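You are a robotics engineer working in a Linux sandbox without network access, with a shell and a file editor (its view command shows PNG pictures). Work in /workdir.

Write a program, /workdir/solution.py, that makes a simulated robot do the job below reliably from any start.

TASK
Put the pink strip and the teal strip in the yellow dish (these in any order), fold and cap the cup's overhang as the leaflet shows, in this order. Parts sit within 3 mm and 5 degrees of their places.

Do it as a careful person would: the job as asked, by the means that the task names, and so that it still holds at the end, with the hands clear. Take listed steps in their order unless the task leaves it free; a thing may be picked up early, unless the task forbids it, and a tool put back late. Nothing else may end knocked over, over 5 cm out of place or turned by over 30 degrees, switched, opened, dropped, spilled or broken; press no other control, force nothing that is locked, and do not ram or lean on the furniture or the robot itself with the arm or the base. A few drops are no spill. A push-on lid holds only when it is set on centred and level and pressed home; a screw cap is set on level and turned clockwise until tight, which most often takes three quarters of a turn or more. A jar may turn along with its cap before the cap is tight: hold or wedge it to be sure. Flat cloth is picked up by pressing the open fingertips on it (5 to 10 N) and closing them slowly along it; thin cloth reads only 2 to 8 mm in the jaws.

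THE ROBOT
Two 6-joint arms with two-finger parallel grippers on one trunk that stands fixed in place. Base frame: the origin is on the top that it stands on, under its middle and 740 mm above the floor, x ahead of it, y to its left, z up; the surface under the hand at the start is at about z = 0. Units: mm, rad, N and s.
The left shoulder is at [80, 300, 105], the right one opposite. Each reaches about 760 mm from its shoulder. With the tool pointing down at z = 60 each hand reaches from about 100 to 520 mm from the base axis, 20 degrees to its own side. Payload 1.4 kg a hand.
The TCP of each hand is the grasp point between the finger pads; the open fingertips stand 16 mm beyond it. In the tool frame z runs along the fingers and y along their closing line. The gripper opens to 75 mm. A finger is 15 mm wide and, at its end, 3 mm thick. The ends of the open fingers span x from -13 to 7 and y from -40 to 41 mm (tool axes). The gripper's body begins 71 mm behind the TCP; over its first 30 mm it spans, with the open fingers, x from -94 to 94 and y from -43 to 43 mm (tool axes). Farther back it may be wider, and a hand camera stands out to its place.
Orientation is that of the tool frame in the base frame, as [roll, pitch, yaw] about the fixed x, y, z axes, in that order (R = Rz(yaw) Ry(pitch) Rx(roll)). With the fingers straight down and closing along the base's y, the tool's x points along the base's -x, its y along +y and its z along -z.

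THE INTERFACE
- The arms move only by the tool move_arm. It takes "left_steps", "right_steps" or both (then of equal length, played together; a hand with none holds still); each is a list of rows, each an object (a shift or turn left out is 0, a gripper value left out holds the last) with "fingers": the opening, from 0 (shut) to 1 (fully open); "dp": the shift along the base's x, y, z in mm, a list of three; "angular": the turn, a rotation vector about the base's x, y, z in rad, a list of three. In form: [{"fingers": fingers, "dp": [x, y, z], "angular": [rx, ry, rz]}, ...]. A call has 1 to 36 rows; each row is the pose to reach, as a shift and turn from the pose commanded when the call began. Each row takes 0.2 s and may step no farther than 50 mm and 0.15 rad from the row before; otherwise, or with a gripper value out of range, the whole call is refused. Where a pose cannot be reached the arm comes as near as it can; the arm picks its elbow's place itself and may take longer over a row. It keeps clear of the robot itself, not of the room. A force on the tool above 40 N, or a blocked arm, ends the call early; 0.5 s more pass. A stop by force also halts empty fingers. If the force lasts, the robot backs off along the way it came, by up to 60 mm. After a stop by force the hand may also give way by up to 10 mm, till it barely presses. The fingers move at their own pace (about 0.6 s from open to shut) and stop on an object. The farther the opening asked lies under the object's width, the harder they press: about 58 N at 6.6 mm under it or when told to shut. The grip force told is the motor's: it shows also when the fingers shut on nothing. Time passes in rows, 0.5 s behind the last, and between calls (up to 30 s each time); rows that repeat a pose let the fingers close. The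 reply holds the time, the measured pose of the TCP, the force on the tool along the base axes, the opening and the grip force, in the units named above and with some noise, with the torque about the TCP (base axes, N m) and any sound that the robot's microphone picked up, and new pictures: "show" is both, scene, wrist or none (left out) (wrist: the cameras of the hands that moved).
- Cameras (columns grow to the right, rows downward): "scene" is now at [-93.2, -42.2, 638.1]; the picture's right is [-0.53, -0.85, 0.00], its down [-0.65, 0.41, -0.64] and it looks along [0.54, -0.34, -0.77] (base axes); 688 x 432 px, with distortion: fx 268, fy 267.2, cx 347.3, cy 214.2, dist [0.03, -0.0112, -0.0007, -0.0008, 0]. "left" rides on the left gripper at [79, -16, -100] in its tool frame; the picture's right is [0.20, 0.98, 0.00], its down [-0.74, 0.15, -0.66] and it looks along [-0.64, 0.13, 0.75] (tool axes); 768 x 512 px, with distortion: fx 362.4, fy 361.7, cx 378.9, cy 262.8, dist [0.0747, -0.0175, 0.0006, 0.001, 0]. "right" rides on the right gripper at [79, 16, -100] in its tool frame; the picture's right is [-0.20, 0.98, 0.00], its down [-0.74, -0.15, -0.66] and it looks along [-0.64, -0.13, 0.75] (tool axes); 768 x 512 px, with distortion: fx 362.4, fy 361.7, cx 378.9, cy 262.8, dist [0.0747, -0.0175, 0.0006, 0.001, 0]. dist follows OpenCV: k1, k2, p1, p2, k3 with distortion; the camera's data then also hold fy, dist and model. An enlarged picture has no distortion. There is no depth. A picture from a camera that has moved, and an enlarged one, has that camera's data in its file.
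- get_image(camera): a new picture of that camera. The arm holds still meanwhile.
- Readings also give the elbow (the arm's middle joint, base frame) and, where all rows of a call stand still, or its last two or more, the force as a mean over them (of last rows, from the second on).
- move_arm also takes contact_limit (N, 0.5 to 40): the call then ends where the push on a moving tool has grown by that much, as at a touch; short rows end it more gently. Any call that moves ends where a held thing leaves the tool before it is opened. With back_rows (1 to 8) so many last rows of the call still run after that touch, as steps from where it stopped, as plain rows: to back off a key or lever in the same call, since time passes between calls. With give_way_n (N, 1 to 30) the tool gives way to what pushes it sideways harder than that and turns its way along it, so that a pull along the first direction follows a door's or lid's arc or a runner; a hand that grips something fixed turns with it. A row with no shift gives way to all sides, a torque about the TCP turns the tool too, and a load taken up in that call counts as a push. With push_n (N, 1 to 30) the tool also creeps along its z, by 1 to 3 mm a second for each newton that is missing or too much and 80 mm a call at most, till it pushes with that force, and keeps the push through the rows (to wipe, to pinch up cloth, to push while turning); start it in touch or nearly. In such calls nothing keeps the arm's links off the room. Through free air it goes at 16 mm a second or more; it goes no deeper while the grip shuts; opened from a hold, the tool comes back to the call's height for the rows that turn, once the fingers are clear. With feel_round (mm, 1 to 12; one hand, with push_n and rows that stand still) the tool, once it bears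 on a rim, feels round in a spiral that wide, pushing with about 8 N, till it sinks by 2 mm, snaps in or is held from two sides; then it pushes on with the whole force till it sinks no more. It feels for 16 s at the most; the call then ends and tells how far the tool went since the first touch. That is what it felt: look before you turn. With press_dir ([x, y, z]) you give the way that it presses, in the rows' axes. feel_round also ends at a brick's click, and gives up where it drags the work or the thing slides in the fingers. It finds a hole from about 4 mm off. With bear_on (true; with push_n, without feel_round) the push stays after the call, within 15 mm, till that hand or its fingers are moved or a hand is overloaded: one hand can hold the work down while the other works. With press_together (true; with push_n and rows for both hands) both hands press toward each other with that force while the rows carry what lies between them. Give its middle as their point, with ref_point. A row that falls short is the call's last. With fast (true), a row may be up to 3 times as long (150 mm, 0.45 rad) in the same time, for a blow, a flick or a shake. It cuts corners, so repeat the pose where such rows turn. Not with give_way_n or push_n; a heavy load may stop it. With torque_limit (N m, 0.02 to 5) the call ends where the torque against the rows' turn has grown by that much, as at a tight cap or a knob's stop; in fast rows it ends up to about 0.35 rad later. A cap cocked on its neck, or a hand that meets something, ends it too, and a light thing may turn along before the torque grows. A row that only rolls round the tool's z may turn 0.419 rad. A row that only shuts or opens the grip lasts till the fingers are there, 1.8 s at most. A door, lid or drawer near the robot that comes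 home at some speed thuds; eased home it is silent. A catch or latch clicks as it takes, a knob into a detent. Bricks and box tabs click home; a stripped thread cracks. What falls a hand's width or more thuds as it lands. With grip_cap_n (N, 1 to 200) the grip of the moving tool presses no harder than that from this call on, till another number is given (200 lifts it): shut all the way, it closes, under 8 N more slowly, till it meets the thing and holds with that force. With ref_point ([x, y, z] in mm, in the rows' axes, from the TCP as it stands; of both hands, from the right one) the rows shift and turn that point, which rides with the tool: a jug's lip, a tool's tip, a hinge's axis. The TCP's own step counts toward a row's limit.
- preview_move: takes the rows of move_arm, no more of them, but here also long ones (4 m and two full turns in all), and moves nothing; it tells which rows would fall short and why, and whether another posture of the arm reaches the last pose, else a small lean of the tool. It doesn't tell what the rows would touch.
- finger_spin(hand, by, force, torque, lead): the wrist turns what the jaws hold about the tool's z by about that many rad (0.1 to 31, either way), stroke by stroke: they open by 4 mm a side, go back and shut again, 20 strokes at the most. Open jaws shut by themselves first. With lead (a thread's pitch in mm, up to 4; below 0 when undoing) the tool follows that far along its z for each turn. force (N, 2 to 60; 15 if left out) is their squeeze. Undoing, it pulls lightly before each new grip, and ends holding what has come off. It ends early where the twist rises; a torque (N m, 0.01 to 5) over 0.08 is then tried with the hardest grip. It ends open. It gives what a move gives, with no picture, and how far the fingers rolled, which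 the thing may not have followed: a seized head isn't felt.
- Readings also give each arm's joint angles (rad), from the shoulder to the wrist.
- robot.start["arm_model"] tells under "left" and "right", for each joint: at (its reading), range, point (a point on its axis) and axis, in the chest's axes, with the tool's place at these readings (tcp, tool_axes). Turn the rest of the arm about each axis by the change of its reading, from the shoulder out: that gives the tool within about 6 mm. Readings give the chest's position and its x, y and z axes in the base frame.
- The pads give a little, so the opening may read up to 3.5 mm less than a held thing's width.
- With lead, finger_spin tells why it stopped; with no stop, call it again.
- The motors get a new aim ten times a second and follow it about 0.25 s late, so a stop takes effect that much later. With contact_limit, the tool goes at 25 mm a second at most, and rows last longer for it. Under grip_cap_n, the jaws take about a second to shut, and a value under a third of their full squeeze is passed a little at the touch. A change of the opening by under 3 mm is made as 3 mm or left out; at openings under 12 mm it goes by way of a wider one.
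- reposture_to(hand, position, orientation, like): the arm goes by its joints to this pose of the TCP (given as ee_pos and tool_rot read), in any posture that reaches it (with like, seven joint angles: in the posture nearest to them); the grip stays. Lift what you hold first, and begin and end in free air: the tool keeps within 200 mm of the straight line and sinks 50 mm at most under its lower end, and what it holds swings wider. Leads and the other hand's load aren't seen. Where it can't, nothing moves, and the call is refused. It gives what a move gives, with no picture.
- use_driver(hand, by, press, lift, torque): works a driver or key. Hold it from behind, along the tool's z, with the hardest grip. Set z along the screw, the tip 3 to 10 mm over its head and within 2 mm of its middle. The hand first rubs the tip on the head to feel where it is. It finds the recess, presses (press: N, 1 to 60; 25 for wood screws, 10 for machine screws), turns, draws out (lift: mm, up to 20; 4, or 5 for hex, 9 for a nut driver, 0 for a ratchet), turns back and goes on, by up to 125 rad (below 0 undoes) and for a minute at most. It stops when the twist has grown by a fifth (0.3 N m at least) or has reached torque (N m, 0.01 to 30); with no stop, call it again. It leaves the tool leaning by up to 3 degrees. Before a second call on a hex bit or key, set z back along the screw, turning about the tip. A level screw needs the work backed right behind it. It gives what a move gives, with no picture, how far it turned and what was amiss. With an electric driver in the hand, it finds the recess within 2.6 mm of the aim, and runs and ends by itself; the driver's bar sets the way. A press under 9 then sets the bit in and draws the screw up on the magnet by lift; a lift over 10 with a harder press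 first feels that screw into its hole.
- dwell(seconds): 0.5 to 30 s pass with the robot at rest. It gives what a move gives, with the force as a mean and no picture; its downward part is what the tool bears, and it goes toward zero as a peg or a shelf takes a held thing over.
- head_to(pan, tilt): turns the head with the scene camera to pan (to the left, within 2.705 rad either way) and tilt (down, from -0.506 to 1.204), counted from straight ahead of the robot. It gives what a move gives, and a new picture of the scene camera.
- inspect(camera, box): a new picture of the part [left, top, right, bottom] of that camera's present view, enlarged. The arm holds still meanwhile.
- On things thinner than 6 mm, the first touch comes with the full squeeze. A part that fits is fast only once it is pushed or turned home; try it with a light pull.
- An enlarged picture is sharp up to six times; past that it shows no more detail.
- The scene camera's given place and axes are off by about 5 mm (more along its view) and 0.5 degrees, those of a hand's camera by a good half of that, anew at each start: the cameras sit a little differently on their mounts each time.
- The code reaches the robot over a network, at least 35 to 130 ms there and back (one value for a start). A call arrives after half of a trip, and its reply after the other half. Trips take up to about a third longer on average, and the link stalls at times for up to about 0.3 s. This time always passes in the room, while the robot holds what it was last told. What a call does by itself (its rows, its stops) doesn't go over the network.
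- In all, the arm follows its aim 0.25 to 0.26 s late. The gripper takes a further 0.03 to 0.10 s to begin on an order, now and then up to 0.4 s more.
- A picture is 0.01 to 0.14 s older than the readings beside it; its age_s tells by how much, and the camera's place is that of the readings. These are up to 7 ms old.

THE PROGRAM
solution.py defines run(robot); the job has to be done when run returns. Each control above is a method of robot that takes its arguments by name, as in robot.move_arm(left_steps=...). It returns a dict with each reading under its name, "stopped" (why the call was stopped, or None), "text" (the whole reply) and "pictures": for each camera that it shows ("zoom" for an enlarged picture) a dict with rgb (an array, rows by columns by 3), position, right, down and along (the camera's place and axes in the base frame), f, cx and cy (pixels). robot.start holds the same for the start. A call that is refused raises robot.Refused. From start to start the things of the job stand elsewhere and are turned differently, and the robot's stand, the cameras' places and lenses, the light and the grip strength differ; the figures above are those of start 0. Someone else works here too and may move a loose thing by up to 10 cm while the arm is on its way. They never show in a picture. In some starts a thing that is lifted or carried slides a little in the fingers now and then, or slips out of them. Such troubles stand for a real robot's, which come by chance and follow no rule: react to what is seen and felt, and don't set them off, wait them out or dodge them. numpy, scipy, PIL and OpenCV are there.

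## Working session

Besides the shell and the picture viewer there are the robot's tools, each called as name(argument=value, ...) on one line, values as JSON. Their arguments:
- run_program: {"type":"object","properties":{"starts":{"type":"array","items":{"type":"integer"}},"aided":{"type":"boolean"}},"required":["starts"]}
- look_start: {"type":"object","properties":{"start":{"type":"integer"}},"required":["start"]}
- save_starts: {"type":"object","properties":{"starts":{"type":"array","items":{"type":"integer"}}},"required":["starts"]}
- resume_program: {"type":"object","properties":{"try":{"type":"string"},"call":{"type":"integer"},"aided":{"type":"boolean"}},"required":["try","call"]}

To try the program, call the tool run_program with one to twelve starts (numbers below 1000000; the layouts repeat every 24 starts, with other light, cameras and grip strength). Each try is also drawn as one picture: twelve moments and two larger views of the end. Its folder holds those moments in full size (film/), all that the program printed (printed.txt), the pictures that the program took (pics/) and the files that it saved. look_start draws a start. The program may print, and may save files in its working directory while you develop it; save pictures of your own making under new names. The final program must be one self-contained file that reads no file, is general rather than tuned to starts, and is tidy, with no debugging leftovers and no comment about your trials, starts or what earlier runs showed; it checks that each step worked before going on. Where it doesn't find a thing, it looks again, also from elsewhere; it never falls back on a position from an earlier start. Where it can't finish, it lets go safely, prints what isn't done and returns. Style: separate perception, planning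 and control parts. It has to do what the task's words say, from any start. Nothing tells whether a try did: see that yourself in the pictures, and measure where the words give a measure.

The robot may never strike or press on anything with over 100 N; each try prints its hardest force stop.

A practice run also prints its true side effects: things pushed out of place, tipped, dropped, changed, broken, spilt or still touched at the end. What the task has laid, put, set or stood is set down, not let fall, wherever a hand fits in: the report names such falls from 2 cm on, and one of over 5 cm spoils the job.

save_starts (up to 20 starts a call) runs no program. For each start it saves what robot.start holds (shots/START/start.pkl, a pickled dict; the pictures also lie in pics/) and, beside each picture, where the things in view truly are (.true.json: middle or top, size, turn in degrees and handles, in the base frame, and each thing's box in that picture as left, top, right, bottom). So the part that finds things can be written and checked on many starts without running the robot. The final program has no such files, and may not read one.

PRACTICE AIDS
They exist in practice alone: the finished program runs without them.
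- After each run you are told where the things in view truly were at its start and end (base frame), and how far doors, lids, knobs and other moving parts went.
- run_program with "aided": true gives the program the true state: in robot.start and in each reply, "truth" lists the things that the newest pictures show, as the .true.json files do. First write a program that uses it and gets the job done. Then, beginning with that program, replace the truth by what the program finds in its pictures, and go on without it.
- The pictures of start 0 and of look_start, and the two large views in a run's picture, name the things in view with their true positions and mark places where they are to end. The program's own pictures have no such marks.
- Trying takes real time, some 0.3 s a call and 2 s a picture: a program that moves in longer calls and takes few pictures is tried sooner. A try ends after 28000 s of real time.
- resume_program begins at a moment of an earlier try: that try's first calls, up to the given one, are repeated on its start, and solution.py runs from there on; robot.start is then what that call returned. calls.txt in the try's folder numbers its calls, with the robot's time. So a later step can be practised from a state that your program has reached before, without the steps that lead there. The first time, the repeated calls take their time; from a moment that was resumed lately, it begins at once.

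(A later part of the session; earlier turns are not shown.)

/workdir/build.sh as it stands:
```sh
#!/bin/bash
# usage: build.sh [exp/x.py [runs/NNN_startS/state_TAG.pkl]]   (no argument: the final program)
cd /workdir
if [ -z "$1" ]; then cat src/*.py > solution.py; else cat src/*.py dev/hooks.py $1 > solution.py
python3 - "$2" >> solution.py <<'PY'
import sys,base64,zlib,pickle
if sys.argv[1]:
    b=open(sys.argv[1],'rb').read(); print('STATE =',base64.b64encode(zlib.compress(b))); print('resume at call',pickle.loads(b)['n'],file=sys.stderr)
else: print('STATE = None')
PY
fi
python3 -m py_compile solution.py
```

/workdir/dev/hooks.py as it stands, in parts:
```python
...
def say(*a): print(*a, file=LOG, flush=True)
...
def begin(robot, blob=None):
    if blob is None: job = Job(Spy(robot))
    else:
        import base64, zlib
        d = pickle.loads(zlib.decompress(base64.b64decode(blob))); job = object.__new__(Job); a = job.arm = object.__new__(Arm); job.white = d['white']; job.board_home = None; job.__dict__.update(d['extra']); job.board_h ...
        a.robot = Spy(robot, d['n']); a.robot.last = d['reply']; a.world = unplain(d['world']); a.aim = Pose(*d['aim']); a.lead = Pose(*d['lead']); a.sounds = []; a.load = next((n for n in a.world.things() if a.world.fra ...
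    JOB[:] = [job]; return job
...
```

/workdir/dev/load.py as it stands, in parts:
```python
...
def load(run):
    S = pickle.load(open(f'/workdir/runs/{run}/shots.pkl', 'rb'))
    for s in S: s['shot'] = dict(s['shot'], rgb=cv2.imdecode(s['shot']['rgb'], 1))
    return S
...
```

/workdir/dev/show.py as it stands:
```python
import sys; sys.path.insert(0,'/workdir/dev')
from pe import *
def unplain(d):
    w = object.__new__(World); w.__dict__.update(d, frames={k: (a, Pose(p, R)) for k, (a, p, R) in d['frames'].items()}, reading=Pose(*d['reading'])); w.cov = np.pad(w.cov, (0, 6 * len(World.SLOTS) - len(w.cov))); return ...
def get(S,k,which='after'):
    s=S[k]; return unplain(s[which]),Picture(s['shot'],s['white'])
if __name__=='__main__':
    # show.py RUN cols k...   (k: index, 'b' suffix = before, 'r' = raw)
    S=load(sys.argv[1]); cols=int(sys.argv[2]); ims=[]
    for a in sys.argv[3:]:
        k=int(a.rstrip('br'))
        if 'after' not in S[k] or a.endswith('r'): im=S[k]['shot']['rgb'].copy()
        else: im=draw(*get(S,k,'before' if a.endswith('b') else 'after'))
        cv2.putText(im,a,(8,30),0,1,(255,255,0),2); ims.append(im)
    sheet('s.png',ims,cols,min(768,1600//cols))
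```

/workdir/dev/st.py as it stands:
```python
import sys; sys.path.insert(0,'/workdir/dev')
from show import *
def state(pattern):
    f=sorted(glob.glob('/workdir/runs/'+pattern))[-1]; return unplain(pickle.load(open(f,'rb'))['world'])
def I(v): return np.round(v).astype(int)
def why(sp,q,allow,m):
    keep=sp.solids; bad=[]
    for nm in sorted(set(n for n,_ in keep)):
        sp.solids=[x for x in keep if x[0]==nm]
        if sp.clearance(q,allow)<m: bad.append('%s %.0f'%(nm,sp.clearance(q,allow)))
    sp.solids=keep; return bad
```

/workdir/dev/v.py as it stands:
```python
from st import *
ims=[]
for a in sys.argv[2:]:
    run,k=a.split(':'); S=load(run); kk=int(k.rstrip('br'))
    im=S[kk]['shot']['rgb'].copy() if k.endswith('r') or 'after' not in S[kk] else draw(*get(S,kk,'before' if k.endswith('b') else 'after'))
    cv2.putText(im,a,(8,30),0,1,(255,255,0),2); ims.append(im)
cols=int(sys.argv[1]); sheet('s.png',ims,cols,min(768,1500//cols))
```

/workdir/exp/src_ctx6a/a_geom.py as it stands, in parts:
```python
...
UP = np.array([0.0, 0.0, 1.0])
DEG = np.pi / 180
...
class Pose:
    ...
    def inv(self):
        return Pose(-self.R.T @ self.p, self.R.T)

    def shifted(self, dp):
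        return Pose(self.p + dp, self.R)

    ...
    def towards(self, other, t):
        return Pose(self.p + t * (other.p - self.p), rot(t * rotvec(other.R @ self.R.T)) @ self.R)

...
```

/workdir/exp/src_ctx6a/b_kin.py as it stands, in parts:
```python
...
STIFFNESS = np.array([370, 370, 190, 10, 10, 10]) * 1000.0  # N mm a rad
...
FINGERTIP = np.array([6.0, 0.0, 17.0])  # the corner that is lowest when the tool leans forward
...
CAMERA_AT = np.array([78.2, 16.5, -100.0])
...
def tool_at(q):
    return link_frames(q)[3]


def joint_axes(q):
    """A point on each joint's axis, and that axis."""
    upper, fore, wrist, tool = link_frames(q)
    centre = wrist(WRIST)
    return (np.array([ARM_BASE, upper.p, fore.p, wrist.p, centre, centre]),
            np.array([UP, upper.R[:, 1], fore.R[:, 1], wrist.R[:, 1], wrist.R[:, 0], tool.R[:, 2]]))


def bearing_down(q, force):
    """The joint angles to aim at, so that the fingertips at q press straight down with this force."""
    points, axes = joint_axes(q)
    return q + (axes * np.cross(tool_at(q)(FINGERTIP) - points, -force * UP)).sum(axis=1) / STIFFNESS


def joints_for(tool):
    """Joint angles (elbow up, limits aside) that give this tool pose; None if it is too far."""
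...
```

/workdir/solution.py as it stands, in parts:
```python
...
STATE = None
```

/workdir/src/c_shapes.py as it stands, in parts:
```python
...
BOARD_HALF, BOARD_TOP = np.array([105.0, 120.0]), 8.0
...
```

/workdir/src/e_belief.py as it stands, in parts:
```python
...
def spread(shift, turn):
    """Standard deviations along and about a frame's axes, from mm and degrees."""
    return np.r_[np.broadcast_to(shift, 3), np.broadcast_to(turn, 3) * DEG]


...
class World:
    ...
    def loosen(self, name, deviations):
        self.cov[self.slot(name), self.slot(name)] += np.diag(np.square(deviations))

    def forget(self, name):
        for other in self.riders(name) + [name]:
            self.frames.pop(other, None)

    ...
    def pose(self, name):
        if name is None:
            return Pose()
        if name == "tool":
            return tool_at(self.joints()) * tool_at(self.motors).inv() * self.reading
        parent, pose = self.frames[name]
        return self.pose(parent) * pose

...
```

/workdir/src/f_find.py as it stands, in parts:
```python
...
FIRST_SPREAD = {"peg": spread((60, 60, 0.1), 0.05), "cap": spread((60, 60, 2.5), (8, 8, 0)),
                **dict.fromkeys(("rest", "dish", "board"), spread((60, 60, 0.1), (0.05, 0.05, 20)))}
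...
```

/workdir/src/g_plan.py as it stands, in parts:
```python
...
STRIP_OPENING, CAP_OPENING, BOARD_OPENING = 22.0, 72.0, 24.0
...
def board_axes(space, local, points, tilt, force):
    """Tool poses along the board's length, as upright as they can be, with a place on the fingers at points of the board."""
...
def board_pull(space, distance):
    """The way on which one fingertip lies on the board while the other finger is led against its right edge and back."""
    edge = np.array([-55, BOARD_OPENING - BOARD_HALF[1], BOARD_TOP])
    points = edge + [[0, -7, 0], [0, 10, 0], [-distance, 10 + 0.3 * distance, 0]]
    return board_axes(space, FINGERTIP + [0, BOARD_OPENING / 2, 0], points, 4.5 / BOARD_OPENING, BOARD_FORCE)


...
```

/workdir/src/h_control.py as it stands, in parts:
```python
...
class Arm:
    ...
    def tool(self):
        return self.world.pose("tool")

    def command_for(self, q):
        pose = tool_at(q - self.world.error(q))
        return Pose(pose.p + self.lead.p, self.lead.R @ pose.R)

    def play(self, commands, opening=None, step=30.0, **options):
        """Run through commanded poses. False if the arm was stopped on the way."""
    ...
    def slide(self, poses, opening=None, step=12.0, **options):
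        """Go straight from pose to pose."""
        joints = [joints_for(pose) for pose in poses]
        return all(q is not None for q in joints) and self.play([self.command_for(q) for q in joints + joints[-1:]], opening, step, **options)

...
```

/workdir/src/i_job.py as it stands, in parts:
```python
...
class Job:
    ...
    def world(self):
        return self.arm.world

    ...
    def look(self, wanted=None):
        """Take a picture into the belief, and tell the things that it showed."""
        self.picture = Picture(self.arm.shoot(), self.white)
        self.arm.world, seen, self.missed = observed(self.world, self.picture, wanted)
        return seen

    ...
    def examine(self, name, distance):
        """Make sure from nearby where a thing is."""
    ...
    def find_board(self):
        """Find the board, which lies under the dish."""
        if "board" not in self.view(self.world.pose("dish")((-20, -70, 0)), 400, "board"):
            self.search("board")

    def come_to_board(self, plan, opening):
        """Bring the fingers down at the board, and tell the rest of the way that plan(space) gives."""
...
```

```bash
cd /workdir; ls exp dev; ls runs | tail -30; for f in exp/b*.py; do echo "== $f"; cat $f | cut -c1-220; done
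```

```text
dev:
armfit.py
armfit2.py
bundle0.py
ed.py
explib.py
fake.py
feas.py
fingerfit.py
hooks.py
layouts.py
load.py
p0.py
pe.py
redo.py
replay.py
shapefit.py
shapeview.py
sheet.py
show.py
st.py
v.py
v0.py
zoom.py

exp:
all.py
b1.py
b2.py
b3.py
b4.py
e1.py
e2.py
e3.py
e4.py
e5.py
e6.py
e7.py
e8.py
e9.py
j1.py
j2.py
j3.py
j4.py
k1.py
src_ctx4
src_ctx6a
024_start4
025_start4
026_start4
027_start49
027_start50
027_start51
027_start53
027_start54
027_start58
027_start59
027_start60
027_start62
027_start63
028_start9
029_start9
030_start9
031_start9
032_start9
033_start9
034_start9
035_start12
035_start13
035_start17
035_start20
035_start3
035_start54
035_start58
035_start62
035_start8
035_start9
== exp/b1.py
@guarded
def run(robot):
    job = begin(robot, STATE); arm = job.arm
    if STATE is None: job.survey(); job.examine('cap', 240); checkpoint(job, 'b')
    def tell(tag):
        job.look(); say(tag, {n: (TRUTH[n]['centre'], TRUTH[n]['yaw']) for n in ('gold foot cap', 'small pine board', 'yellow dish') if n in TRUTH})
    tell('before')
    for force in (6, 18):
        cap = job.world.pose('cap').p; way = job.world.pose('dish').R[:, 0]
        spot = cap * [1, 1, 0] - 115 * way + BOARD_TOP * UP
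        poses = [placing(FINGERTIP, spot - d * way, tool_axes(bearing(spot), 46 * DEG)) for d in (0, 30)]
        if not job.go(poses[0].shifted(25 * UP), 0): say('no way'); return
        job.look(); arm.slide([poses[0].shifted(5 * UP), poses[0]], step=4)
        q = [joints_for(p) for p in poses]
        arm.play([arm.command_for(bearing_down(q[0], force))] * 3, step=4)
        arm.play([arm.command_for(bearing_down(q[1], force))] * 3, step=3)
        arm.slide([poses[1], poses[1].shifted(30 * UP)])
        job.view(job.world.pose('cap').p, 300)
        tell('after %d' % force)
== exp/b2.py
@guarded
def run(robot):
    job = begin(robot, STATE); arm = job.arm
    def tell(tag):
        job.view(job.world.pose('cap').p * .5 + job.world.pose('dish').p * .5, 400); say(tag, {n: (TRUTH[n]['centre'], TRUTH[n]['yaw']) for n in ('gold foot cap', 'small pine board', 'yellow dish') if n in TRUTH})
    tell('before')
    dish = job.world.pose('dish'); way = dish.R[:, 0]
    spot = dish((-65, -68, 16)); axes = tool_axes(np.arctan2(way[1], way[0]), 50 * DEG)
    poses = [placing(FINGERTIP, spot - d * way, axes) for d in (0, 20)]
    if not job.go(poses[0].shifted(35 * UP), 30): say('no way'); return
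    job.look(); arm.slide([poses[0].shifted(25 * UP), poses[0]], step=4); arm.grip(0, grip_cap_n=40)
    q = [joints_for(p) for p in poses]
    arm.play([arm.command_for(bearing_down(q[0], 12))] * 3, step=4)
    arm.play([arm.command_for(bearing_down(q[1], 12))] * 3, step=3)
    arm.slide([poses[1]]); arm.grip(30); arm.slide([poses[1].shifted(45 * UP)])
    tell('after dish pull')
    b = TRUTH['small pine board']; off = (job.world.pose('cap').p - TRUTH['gold foot cap']['centre']) * [1, 1, 0]
    B = Pose(np.array([*b['centre'][:2], 0]) + off, axis_turn(2, b['yaw'] * DEG))
    poses = [placing(FINGERTIP, B((-85, y, 1.5)), tool_axes(0, 40 * DEG)) for y in (-135, -120 + 35)]
    if not job.go(poses[0].shifted(30 * UP), 0): say('no way'); return
    job.look(); arm.slide([poses[0].shifted(8 * UP), poses[0]], step=4)
    for t in (.33, .66, 1): arm.slide([poses[0].towards(poses[1], t)], step=3)
    arm.slide([poses[0].towards(poses[1], .8).shifted(30 * UP)])
    tell('after push')
== exp/b3.py
@guarded
def run(robot):
    job = begin(robot, STATE); arm = job.arm
    def tell(tag):
        job.view(job.world.pose('cap').p * .5 + job.world.pose('dish').p * .5, 400); say(tag, {n: (TRUTH[n]['centre'], TRUTH[n]['yaw']) for n in ('gold foot cap', 'small pine board', 'yellow dish') if n in TRUTH})
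    tell('before')
    def board():
        b = TRUTH['small pine board']; off = (job.world.pose('cap').p - TRUTH['gold foot cap']['centre']) * [1, 1, 0]
        return Pose(np.array([*b['centre'][:2], 0]) + off, axis_turn(2, b['yaw'] * DEG))
    for kind in ('top', 'side'):
        B = board(); way = B.R[:, 0]; w = 16 if kind == 'top' else 70
        axes = rot(way * (14 if kind == 'top' else 10) * DEG) @ tool_axes(np.arctan2(way[1], way[0]), 42 * DEG)
        if kind == 'top': poses = [placing(FINGERTIP + [0, w / 2, 0], B((x, -113, 8)), axes) for x in (-60, -80)]; force = 10
        else: poses = [placing(FINGERTIP - [0, w / 2, 0], B((x, y, 0.5)), axes) for x, y in ((-50, -127), (-80, -97))]; force = 0
        if not job.go(poses[0].shifted(30 * UP), w): say('no way'); return
        job.look(); arm.slide([poses[0].shifted(8 * UP), poses[0]], step=4); job.look()
        q = [joints_for(p) for p in poses]
        arm.play([arm.command_for(bearing_down(q[0], force))] * 3, step=4)
        arm.play([arm.command_for(bearing_down(q[1], force))] * 3, step=3); job.look()
        arm.slide([poses[1], poses[1].shifted(30 * UP)])
        tell('after ' + kind)
== exp/b4.py
@guarded
def run(robot):
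    job = begin(robot, STATE); arm = job.arm
    def tell(tag):
        job.view(job.world.pose('cap').p * .5 + job.world.pose('dish').p * .5, 400); say(tag, {n: (TRUTH[n]['centre'], TRUTH[n]['yaw']) for n in ('gold foot cap', 'small pine board', 'yellow dish') if n in TRUTH})
    tell('before')
    b = TRUTH['small pine board']; off = (job.world.pose('cap').p - TRUTH['gold foot cap']['centre']) * [1, 1, 0]
    for force, slant, w in ((14, 18, 24),):
        b = TRUTH['small pine board']; B = Pose(np.array([*b['centre'][:2], 0]) + off, axis_turn(2, b['yaw'] * DEG)); way = B.R[:, 0]
        axes = rot(way * np.arcsin(4.5 / w)) @ tool_axes(np.arctan2(way[1], way[0]), 42 * DEG)
        poses = [placing(FINGERTIP + [0, w / 2, 0], B((x, y, 8)), axes) for x, y in ((-45, -120 + w - 6), (-45, -120 + w + 12), (-95, -120 + w + 12 + 50 * np.tan(slant * DEG)))]
        if not job.go(poses[0].shifted(30 * UP), w): say('no way'); return
        job.look(); arm.slide([poses[0].shifted(8 * UP), poses[0]], step=4); job.look()
        q = [joints_for(p) for p in poses]
        arm.play([arm.command_for(bearing_down(q[0], force))] * 3, step=4)
        for p in [poses[1]] + [poses[1].towards(poses[2], t) for t in (.25, .5, .75, 1)]:
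            arm.play([arm.command_for(bearing_down(joints_for(p), force))] * 2, step=2); arm.shoot(); say({n: (TRUTH[n]['centre'], TRUTH[n]['yaw']) for n in ('gold foot cap', 'small pine board')})
        arm.slide([poses[2], poses[2].shifted(30 * UP)])
        tell('after %s' % slant)
```

```bash
cd /workdir && for r in 029 030 031 032 033 034; do echo == $r; grep -h "before\|after\|gold foot" runs/${r}_start9/log.txt | grep -v "^END" | cut -c1-260; done; grep -v "^END" runs/031_start9/log.txt | cut -c1-150 | tail -30
```

```text
== 029
before {'gold foot cap': ([804.0, -291.0, 14.0], -38.0), 'small pine board': ([738.0, -174.0, 4.0], -5.0), 'yellow dish': ([742.0, -128.0, 23.0], -5.0)}
after 6 {'gold foot cap': ([804.0, -291.0, 14.0], -38.0), 'small pine board': ([738.0, -174.0, 4.0], -5.0), 'yellow dish': ([742.0, -128.0, 23.0], -5.0)}
after 18 {'gold foot cap': ([804.0, -291.0, 14.0], -38.0), 'small pine board': ([738.0, -174.0, 4.0], -5.0), 'yellow dish': ([742.0, -128.0, 23.0], -5.0)}
== 030
before {'gold foot cap': ([804.0, -291.0, 14.0], -38.0), 'small pine board': ([738.0, -174.0, 4.0], -5.0), 'yellow dish': ([742.0, -128.0, 23.0], -5.0)}
== 031
before {'gold foot cap': ([804.0, -291.0, 14.0], -38.0), 'small pine board': ([738.0, -174.0, 4.0], -5.0), 'yellow dish': ([742.0, -128.0, 23.0], -5.0)}
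after dish pull {'gold foot cap': ([804.0, -291.0, 14.0], -38.0), 'small pine board': ([738.0, -174.0, 4.0], -5.0), 'yellow dish': ([721.0, -129.0, 23.0], -5.0)}
after push {'gold foot cap': ([800.0, -272.0, 14.0], -43.0), 'small pine board': ([744.0, -150.0, 4.0], -10.0), 'yellow dish': ([732.0, -104.0, 23.0], -10.0)}
== 032
before {'gold foot cap': ([804.0, -291.0, 14.0], -38.0), 'small pine board': ([738.0, -174.0, 4.0], -5.0), 'yellow dish': ([742.0, -128.0, 23.0], -5.0)}
after top {'gold foot cap': ([802.0, -292.0, 14.0], -38.0), 'small pine board': ([737.0, -174.0, 4.0], -5.0), 'yellow dish': ([741.0, -129.0, 23.0], -5.0)}
after side {'gold foot cap': ([790.0, -274.0, 14.0], -44.0), 'small pine board': ([737.0, -151.0, 4.0], -11.0), 'yellow dish': ([745.0, -107.0, 23.0], -11.0)}
== 033
before {'gold foot cap': ([804.0, -291.0, 14.0], -38.0), 'small pine board': ([738.0, -174.0, 4.0], -5.0), 'yellow dish': ([742.0, -128.0, 23.0], -5.0)}
after 25 {'gold foot cap': ([798.0, -287.0, 14.0], -40.0), 'small pine board': ([735.0, -168.0, 4.0], -7.0), 'yellow dish': ([741.0, -122.0, 23.0], -7.0)}
after 12 {'gold foot cap': ([795.0, -286.0, 14.0], -40.0), 'small pine board': ([734.0, -166.0, 4.0], -8.0), 'yellow dish': ([740.0, -121.0, 23.0], -7.0)}
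== 034
before {'gold foot cap': ([804.0, -291.0, 14.0], -38.0), 'small pine board': ([738.0, -174.0, 4.0], -5.0), 'yellow dish': ([742.0, -128.0, 23.0], -5.0)}
{'gold foot cap': ([804.0, -291.0, 14.0], -38.0), 'small pine board': ([738.0, -174.0, 4.0], -5.0)}
{'gold foot cap': ([804.0, -291.0, 14.0], -38.0), 'small pine board': ([738.0, -174.0, 4.0], -5.0)}
{'gold foot cap': ([799.0, -289.0, 14.0], -38.0), 'small pine board': ([734.0, -172.0, 4.0], -6.0)}
{'gold foot cap': ([789.0, -286.0, 14.0], -40.0), 'small pine board': ([726.0, -167.0, 4.0], -7.0)}
{'gold foot cap': ([779.0, -283.0, 14.0], -41.0), 'small pine board': ([719.0, -163.0, 4.0], -8.0)}
after 18 {'gold foot cap': ([776.0, -279.0, 14.0], -42.0), 'small pine board': ([719.0, -157.0, 4.0], -10.0), 'yellow dish': ([727.0, -112.0, 23.0], -10.0)}
> go
      #14 t32 r11 p [ 592.6 -238.7  209.6] w 22.3/0 F [ 3. -0.  1.] off [ 1.  -0.2 -0.7] dq [ 1  3 -5  3  5  4]
    pic 1 #15 dish(1.6,0.3)[ 7. -3.] cap(1.4,0.3)[ 7. -3. -1.] 
before {'gold foot cap': ([804.0, -291.0, 14.0], -38.0), 'small pine board': ([738.0, -174.0, 4.0], -5.0), 'yellow dish': ([742.0, -128.0, 23.0], -5.0
> go 30
      #16 t36 r18 p [ 664.1 -189.9   73.8] w 30.4/0 F [-4. -2. -0.] off [-0.5  0.3  0.4] dq [ 0  0 -1  2 -2  2]
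    pic 2 #17 dish(4.4,0.1)[ 3. -1.] cap(4.2,0.7)[ 5. -0. -1.] 
      #18 t40 r12 p [ 664.1 -189.8   36.8] w 30.4/0 F [1. 1. 1.] off [-0.6 -0.   0.8] dq [ 0 -3  5 -3  0  1]
      #19 t42 r4 p [ 664.1 -190.    35.4] w 2.5/36 F [-3. -1.  0.] off [-0.6 -0.2 -0.6] dq [ 0  1 -2  4  0  1]
      #20 t47 r19 p [ 656.7 -191.1   27.9] w 2.5/36 F [-2. -1. 13.] off [39.2  5.5 36.9] dq [  0 -10 -14 -86  13   2]
      #21 t49 r9 p [ 640.4 -190.1   28. ] w 2.5/36 F [ 5.  0. 12.] off [42.9  5.2 36.2] dq [ -1  -8 -12 -99  13   2]
      #22 t51 r7 p [ 643.3 -189.8   34. ] w 2.5/36 F [-3. -1. -0.] off [-2.6 -1.4 -2. ] dq [ 0 -2  6  1  3  2]
      #23 t53 r4 p [ 644.9 -189.2   35.6] w 29.5/0 F [-3. -0. -0.] off [-1.  -0.8 -0.4] dq [ 0 -1  3  0  2  2]
      #24 t54 r5 p [ 646.1 -189.    79.2] w 29.5/0 F [ 1. -0. -1.] off [-0.1 -0.6 -1.8] dq [ 0 -1  7 -8  2  1]
> go
      #25 t60 r21 p [ 591.2 -239.6  209.9] w 29.5/0 F [-9.  2. -4.] off [ 1.2 -0.4  0.2] dq [ 0  2 -4  0  1  0]
    pic 3 #26 dish(11.4,1.0)[24. -0.] cap(11.7,1.0)[ 5. -1. -1.] 
after dish pull {'gold foot cap': ([804.0, -291.0, 14.0], -38.0), 'small pine board': ([738.0, -174.0, 4.0], -5.0), 'yellow dish': ([721.0, -129.0, 23
> go 0
      #27 t65 r18 p [ 632.9 -301.    38.6] w 0.0/32 F [1. 0. 1.] off [-0.2 -0.2  0.5] dq [-1  0 -3  3 -1  4]
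    pic 4 #28 cap(3.7,0.2)[ 5. -1. -0.] 
      #29 t68 r8 p [ 635.9 -299.    15.8] w 0.0/31 F [ 0. -1.  1.] off [-0.5  0.9  1.1] dq [ 1  0 -3  5  2  2]
      #30 t70 r7 p [ 637.7 -286.5   15.5] w 0.0/31 F [-0. -1.  1.] off [-0.  -2.9  0.9] dq [-1  0 -2  3  8 -2]
      #31 t72 r7 p [ 639.8 -272.4   16.3] w 0.0/31 F [-5. -2.  1.] off [ 0.7 -5.1  1.8] dq [-2  0 -3  2 10 -4]
      #32 t74 r7 p [ 640.8 -254.9   15.3] w 0.0/32 F [-2. -2.  0.] off [ 0.2 -4.5  0.8] dq [-2 -1  1  0  8 -4]
      #33 t75 r4 p [ 639.9 -260.6   43.3] w 0.0/32 F [-0.  2. -1.] off [ 0.1 -0.3 -1.2] dq [ 0  1  1 -2  2  2]
> go
      #34 t79 r18 p [ 590.5 -240.3  207. ] w 0.0/31 F [ 2. -0.  0.] off [ 0.6 -0.8 -1.8] dq [ 0  3 -3  2  1 -3]
    pic 5 #35 dish(19.7,1.8)[ 14. -26.] cap(19.1,1.6)[ 10. -21.   0.] 
after push {'gold foot cap': ([800.0, -272.0, 14.0], -43.0), 'small pine board': ([744.0, -150.0, 4.0], -10.0), 'yellow dish': ([732.0, -104.0, 23.0],
```

```bash
cd /workdir && export PYTHONPATH=$PYTHONPATH:dev && python3 - <<'E'
from st import *
for run in ('035_start8','035_start9','035_start20','035_start17'):
    S=load(run); last=None
    for k,s in enumerate(S):
        t=s['truth']
        if 'small pine board' not in t: continue
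        o=tuple((tuple(t[n]['centre'][:2]),t[n]['yaw']) for n in ('small pine board','gold foot cap') if n in t)
        if o!=last and k>30: print(run,k,s['n'],o)
        last=o
E
```

```text
035_start8 44 121 (((773.0, -171.0), -4.0), ((803.0, -254.0), -20.0))
035_start8 57 153 (((775.0, -165.0), -5.0), ((803.0, -248.0), -22.0))
035_start8 62 168 (((778.0, -159.0), -6.0), ((803.0, -243.0), -23.0))
035_start9 44 116 (((697.0, -161.0), -14.0), ((745.0, -287.0), -46.0))
035_start9 47 126 (((688.0, -158.0), -16.0), ((733.0, -286.0), -49.0))
035_start9 52 137 (((688.0, -158.0), -16.0), ((736.0, -285.0), -49.0))
035_start9 53 139 (((688.0, -158.0), -16.0), ((476.0, -129.0), -27.0))
035_start9 54 141 (((688.0, -158.0), -16.0), ((475.0, -128.0), -27.0))
035_start9 55 146 (((688.0, -158.0), -16.0), ((476.0, -128.0), -27.0))
035_start20 44 118 (((731.0, -174.0), -23.0), ((753.0, -265.0), 139.0))
035_start20 49 130 (((731.0, -174.0), -23.0), ((756.0, -263.0), 141.0))
035_start20 50 132 (((731.0, -174.0), -23.0), ((524.0, -105.0), 161.0))
035_start20 51 134 (((731.0, -174.0), -23.0), ((521.0, -105.0), 161.0))
035_start20 52 139 (((731.0, -174.0), -23.0), ((524.0, -107.0), 161.0))
035_start20 56 151 (((723.0, -169.0), -25.0), ((524.0, -107.0), 161.0))
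035_start20 59 161 (((713.0, -163.0), -28.0), ((524.0, -107.0), 161.0))
035_start20 62 171 (((704.0, -157.0), -30.0), ((524.0, -107.0), 161.0))
035_start17 56 144 (((666.0, -149.0), -4.0), ((764.0, -260.0), -168.0))
035_start17 61 158 (((666.0, -149.0), -6.0), ((762.0, -263.0), -166.0))
035_start17 66 172 (((667.0, -150.0), -9.0), ((761.0, -267.0), -163.0))
035_start17 73 190 (((667.0, -150.0), -10.0), ((759.0, -269.0), -163.0))
035_start17 80 208 (((667.0, -150.0), -12.0), ((758.0, -271.0), -162.0))
```

```bash
cd /workdir && export PYTHONPATH=$PYTHONPATH:dev && python3 dev/v.py 2 035_start8:42 035_start8:43 035_start9:43 035_start8:45 && ls runs/035_start8 runs/035_start8/film && sed -n '113,120p' runs/035_start8/calls.txt | cut -c1-200
```

```text
runs/035_start8:
calls.txt
film
film.png
log.txt
pics
printed.txt
shots.pkl
solution.py
state_fold_tabs__83.pkl
state_pick_cap_cap_108.pkl
state_pick_cap_cap_119.pkl
state_pick_cap_cap_123.pkl
state_pick_cap_cap_127.pkl
state_pick_cap_cap_131.pkl
state_pick_cap_cap_135.pkl
state_pick_cap_cap_151.pkl
state_pick_cap_cap_166.pkl
state_pick_cup_cup_59.pkl
state_pick_strip_pink_11.pkl
state_pick_strip_teal_34.pkl
state_put_cup_cup_73.pkl
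state_put_strip_pink_25.pkl
state_put_strip_teal_49.pkl

runs/035_start8/film:
00_0s.png
01_21s.png
02_57s.png
03_81s.png
04_104s.png
05_139s.png
06_172s.png
07_233s.png
08_284s.png
09_343s.png
10_433s.png
11_498s.png
113 264.9 s move_arm
114 264.9 s get_image
115 268.1 s move_arm
116 275.8 s move_arm
117 283.6 s move_arm
118 285.0 s move_arm
119 288.9 s move_arm
120 293.0 s move_arm
```

View /workdir/view/s.png

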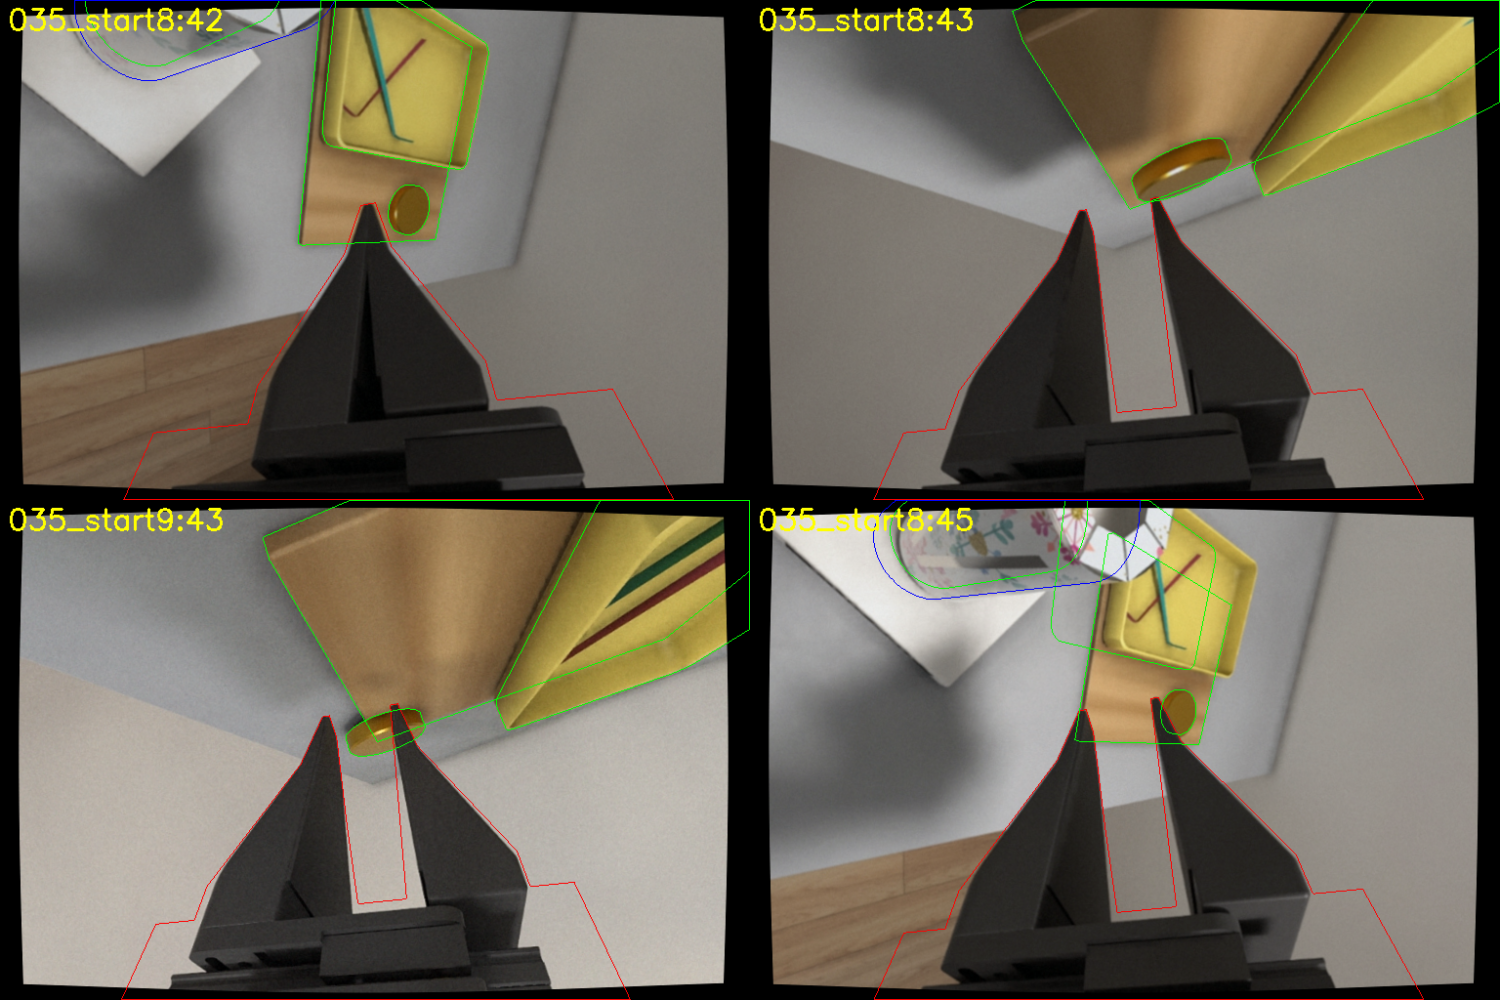

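```bash
cd /workdir && cat > exp/b5.py <<'E'
@guarded
def run(robot):
    job = begin(robot, STATE); arm = job.arm
    def tell(tag):
        job.look(); w = job.world; t = w.pose('board').inv() * w.pose('tool') if 'board' in w.frames else w.pose('tool')
        say(tag, {n[:9]: (TRUTH[n]['centre'][:2], TRUTH[n]['yaw']) for n in ('gold foot cap', 'small pine board') if n in TRUTH}, 'inner', t(FINGERTIP + [0, 12, 0]), 'outer', t(FINGERTIP - [0, 12, 0]), 'cam', t(CAMERA_AT), 'lean %.1f' % (np.arccos(-t.R[2, 2]) / DEG))
    job.examine('cap', 240); job.find_board()
    way = job.come_to_board(lambda space: board_pull(space, 60), BOARD_OPENING); tell('down')
    for p in [way[0], way[0].towards(way[1], .5), way[1]] + [way[1].towards(way[2], t) for t in (.25, .5, .75, 1)]:
        arm.play([arm.command_for(bearing_down(joints_for(p), 14))] * 2, step=2.5); job.world.loosen('board', spread((5, 5, 0), (0, 0, 2))); tell('drag')
E
./build.sh exp/b5.py runs/035_start8/state_pick_cap_cap_108.pkl
```

```text
resume at call 108
```

resume_program(try="035_start8", call=108, aided=true)

```text
start 8: the program ran to its end; ended at 291 s after 22 calls; force stops 1, the hardest at 40 N; side effects: none; picture: runs/036_start8/film.png
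truly, at the start (base frame, mm): pink strip middle [291.0, -223.0, 84.0], turned 8.0 degrees; dish top [773.0, -134.0, 12.0], turned -2.0 degrees; teal strip middle [290.0, -191.0, 82.0], turned -159.0 degrees; purple cup peg middle [526.0, -152.0, 91.0], turned -42.0 degrees; slim cup middle [285.0, -211.0, 50.0], turned -75.0 degrees; gold foot cap middle [804.0, -261.0, 14.0], turned -18.0 degrees; sixth vinyl tab middle [376.0, -211.0, 60.0], turned to -4.0 degrees (shut 90.0, open 0.0); fifth vinyl tab middle [372.0, -198.0, 73.0], turned to -4.0 degrees (shut 90.0, open 0.0); seventh vinyl tab middle [376.0, -211.0, 41.0], turned to -4.0 degrees (shut 90.0, open 0.0); fourth vinyl tab middle [367.0, -179.0, 73.0], turned to -4.0 degrees (shut 90.0, open 0.0); third vinyl tab middle [364.0, -166.0, 60.0], turned to -4.0 degrees (shut 90.0, open 0.0); leaflet middle [437.0, 141.0, 133.0], turned -3.0 degrees; wooden cup rest middle [290.0, -209.0, 23.0], turned 15.0 degrees; small pine board middle [771.0, -180.0, 4.0], turned -2.0 degrees; yellow dish middle [773.0, -134.0, 23.0], turned -2.0 degrees
truly, at the end (base frame, mm): pink strip middle [742.0, -112.0, 15.0], turned 47.0 degrees; dish top [777.0, -125.0, 12.0], turned -3.0 degrees; teal strip middle [741.0, -124.0, 28.0], turned 122.0 degrees; purple cup peg middle [526.0, -152.0, 91.0], turned -42.0 degrees; slim cup middle [527.0, -152.0, 113.0], turned -71.0 degrees; gold foot cap middle [805.0, -253.0, 14.0], turned -20.0 degrees; small pine board middle [775.0, -171.0, 4.0], turned -3.0 degrees; leaflet middle [437.0, 141.0, 133.0], turned -3.0 degrees; yellow dish middle [777.0, -125.0, 23.0], turned -3.0 degrees; wooden cup rest middle [290.0, -210.0, 23.0], turned 15.0 degrees
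truly, parts that move: sixth vinyl tab turns from 90 (shut) to 0 (open) degrees: -4 at the start, -4 to 90 on the way, 90 at the end; fifth vinyl tab turns from 90 (shut) to 0 (open) degrees: -4 at the start, -4 to 90 on the way, 90 at the end; seventh vinyl tab turns from 90 (shut) to 0 (open) degrees: -4 at the start, -4 to 90 on the way, 90 at the end; fourth vinyl tab turns from 90 (shut) to 0 (open) degrees: -4 at the start, -4 to 90 on the way, 90 at the end; third vinyl tab turns from 90 (shut) to 0 (open) degrees: -4 at the start, -4 to 90 on the way, 90 at the end
```

```bash
cd /workdir && grep -v "^END\|pic \|> " runs/036_start8/log.txt | sed 's/  */ /g' | cut -c1-210; export PYTHONPATH=$PYTHONPATH:dev && python3 dev/v.py 3 036_start8:3 036_start8:4 036_start8:6 036_start8:7 036_start8:8 036_start8:10
```

```text
 #109 t256 r30 p [ 722.6 -239.6 108.5] w 0.0/46 F [-4. 1. -0.] off [-1.6 0.5 -1. ] dq [ 1 -5 11 -5 1 -1]
 #111 t260 r12 p [ 563.9 -234.9 214.6] w 0.0/46 F [ 5. -1. 1.] off [-0.7 0.5 -0.9] dq [ 1 -5 10 -8 1 2]
 #113 t265 r16 p [ 707.3 -292.7 57.1] w 24.1/0 F [ 4. -0. 0.] off [ 0.4 0.4 -2.3] dq [ 0 3 -2 0 0 0]
 #115 t269 r9 p [ 705.3 -291.7 27.8] w 24.1/0 F [ 8. -1. 0.] off [-0.2 0.3 -0.8] dq [ 0 -2 6 -5 -1 0]
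down {'gold foot': ([804.0, -261.0], -18.0), 'small pin': ([771.0, -180.0], -2.0)} inner [ -54.9 -103. 8.4] outer [ -54.8 -126.6 3.8] cam [-188.7 -105.1 40.1] lean 46.1
 #117 t276 r31 p [ 696.8 -291.9 19.2] w 24.1/1 F [-3. -0. 14.] off [44.7 4.1 40.8] dq [ 0 -12 -12 -101 -15 12]
drag {'gold foot': ([804.0, -261.0], -18.0), 'small pin': ([771.0, -180.0], -2.0)} inner [ -59.5 -103.1 8. ] outer [ -59.8 -126.6 3.4] cam [-192.5 -103.9 43.2] lean 44.7
 #119 t278 r6 p [ 695.4 -289.4 17.3] w 24.1/1 F [-2. -2. 18.] off [48.2 -0.8 46.1] dq [ -3 -22 -1 -116 -10 9]
drag {'gold foot': ([804.0, -261.0], -18.0), 'small pin': ([771.0, -180.0], -2.0)} inner [ -59.2 -102.8 7.8] outer [ -59.7 -126.4 3.5] cam [-192.5 -101.5 41.9] lean 45.0
 #121 t280 r5 p [ 694.7 -286.9 15.9] w 23.8/0 F [-2. -4. 21.] off [48.9 -7.9 46.4] dq [ -7 -16 -17 -101 4 3]
drag {'gold foot': ([804.0, -261.0], -18.0), 'small pin': ([771.0, -179.0], -2.0)} inner [ -58.7 -102.7 7.7] outer [ -59.6 -126.4 4. ] cam [-191.7 -98.6 42.7] lean 44.4
 #123 t283 r9 p [ 684.5 -280.2 16.4] w 24.5/3 F [ 2. -4. 18.] off [56.1 -7.4 47.7] dq [ -5 -20 -2 -136 13 6]
drag {'gold foot': ([804.0, -260.0], -18.0), 'small pin': ([771.0, -179.0], -2.0)} inner [-69. -96.5 8. ] outer [ -70. -120.2 4.4] cam [-202.9 -91. 39. ] lean 46.1
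 #125 t286 r8 p [ 671.8 -278.4 16.2] w 24.5/4 F [-1. -6. 18.] off [ 57.9 -10.1 46.7] dq [ -5 -15 -11 -131 21 2]
drag {'gold foot': ([804.0, -260.0], -18.0), 'small pin': ([771.0, -179.0], -2.0)} inner [-81.3 -96.1 8.1] outer [ -82.5 -119.9 4.8] cam [-215.3 -89.4 38.4] lean 46.3
 #127 t289 r8 p [ 657.2 -276.8 17. ] w 24.5/4 F [ 3. -5. 17.] off [ 58.7 -13.6 47.2] dq [ -7 -15 -13 -129 29 1]
drag {'gold foot': ([804.0, -260.0], -18.0), 'small pin': ([771.0, -178.0], -2.0)} inner [-95.5 -95.6 8.3] outer [ -96.9 -119.3 5.2] cam [-229.5 -86.9 38.4] lean 46.3
 #129 t291 r8 p [ 653.8 -274.1 23.3] w 24.1/0 F [ 0. -0. 2.] off [ 70.5 -15.6 52.3] dq [ -9 -3 -36 -135 32 -2] | stops so far: 1, the hardest at 40 N | stopped in row 6 (right hand): the force on the tool passe
drag {'gold foot': ([805.0, -253.0], -20.0), 'small pin': ([775.0, -171.0], -3.0)} inner [-105.9 -92.8 3.2] outer [-107.3 -116.5 0.3] cam [-239.9 -84. 33. ] lean 46.3
```

View /workdir/view/s.png

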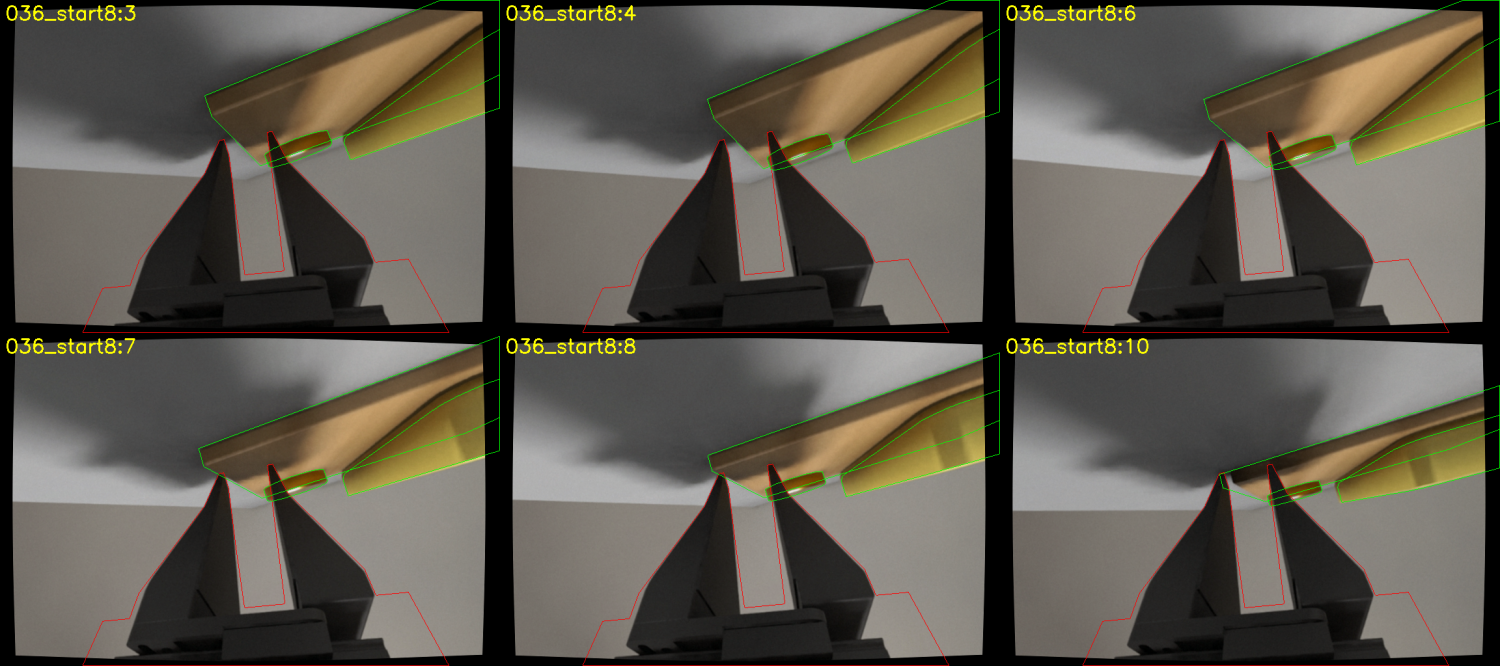

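```bash
cd /workdir && cat > exp/b6.py <<'E'
def pushing(q, force):
    points, axes = joint_axes(q)
    return q + (axes * np.cross(tool_at(q)(FINGERTIP) - points, force)).sum(axis=1) / STIFFNESS
@guarded
def run(robot):
    job = begin(robot, STATE); arm = job.arm
    def tell(tag):
        job.look(); w = job.world; t = w.pose('board').inv() * w.pose('tool') if 'board' in w.frames else w.pose('tool')
        say(tag, {n[:9]: (TRUTH[n]['centre'][:2], TRUTH[n]['yaw']) for n in ('gold foot cap', 'small pine board') if n in TRUTH}, 'inner', t(FINGERTIP + [0, 12, 0]), 'outer', t(FINGERTIP - [0, 12, 0]))
    job.examine('cap', 240)
    for down, side, slant in VARIANTS:
        job.find_board()
        edge = np.array([-45, BOARD_OPENING - BOARD_HALF[1], BOARD_TOP])
        points = edge + [[0, -6, 0], [0, 1, 0], [-40, 1 + 40 * slant, 0]]
        way = job.come_to_board(lambda space: board_axes(space, FINGERTIP + [0, BOARD_OPENING / 2, 0], points, 4.5 / BOARD_OPENING, 14), BOARD_OPENING)
        arm.slide([way[1]], step=3); tell('down %s' % ((down, side, slant),)); R = job.world.pose('board').R
        arm.play([arm.command_for(pushing(joints_for(way[1]), R @ [0, 0, -down]))] * 2, step=4)
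        for p in [way[1].towards(way[2], t) for t in (0, .33, .66, 1)]:
            arm.play([arm.command_for(pushing(joints_for(p), R @ [0, side, -down]))] * 2, step=2.5); job.world.loosen('board', spread((5, 5, 0), (0, 0, 2))); job.world.loosen('cap', spread((5, 5, 0), 0)); tell('drag')
        arm.slide([arm.tool.shifted(35 * UP)], step=6); job.world.forget('board'); job.world.loosen('dish', FIRST_SPREAD['dish'] / 3)
VARIANTS = [(6, 1, .5), (12, 3, .5)]
E
./build.sh exp/b6.py runs/035_start8/state_pick_cap_cap_108.pkl
```

```text
resume at call 108
```

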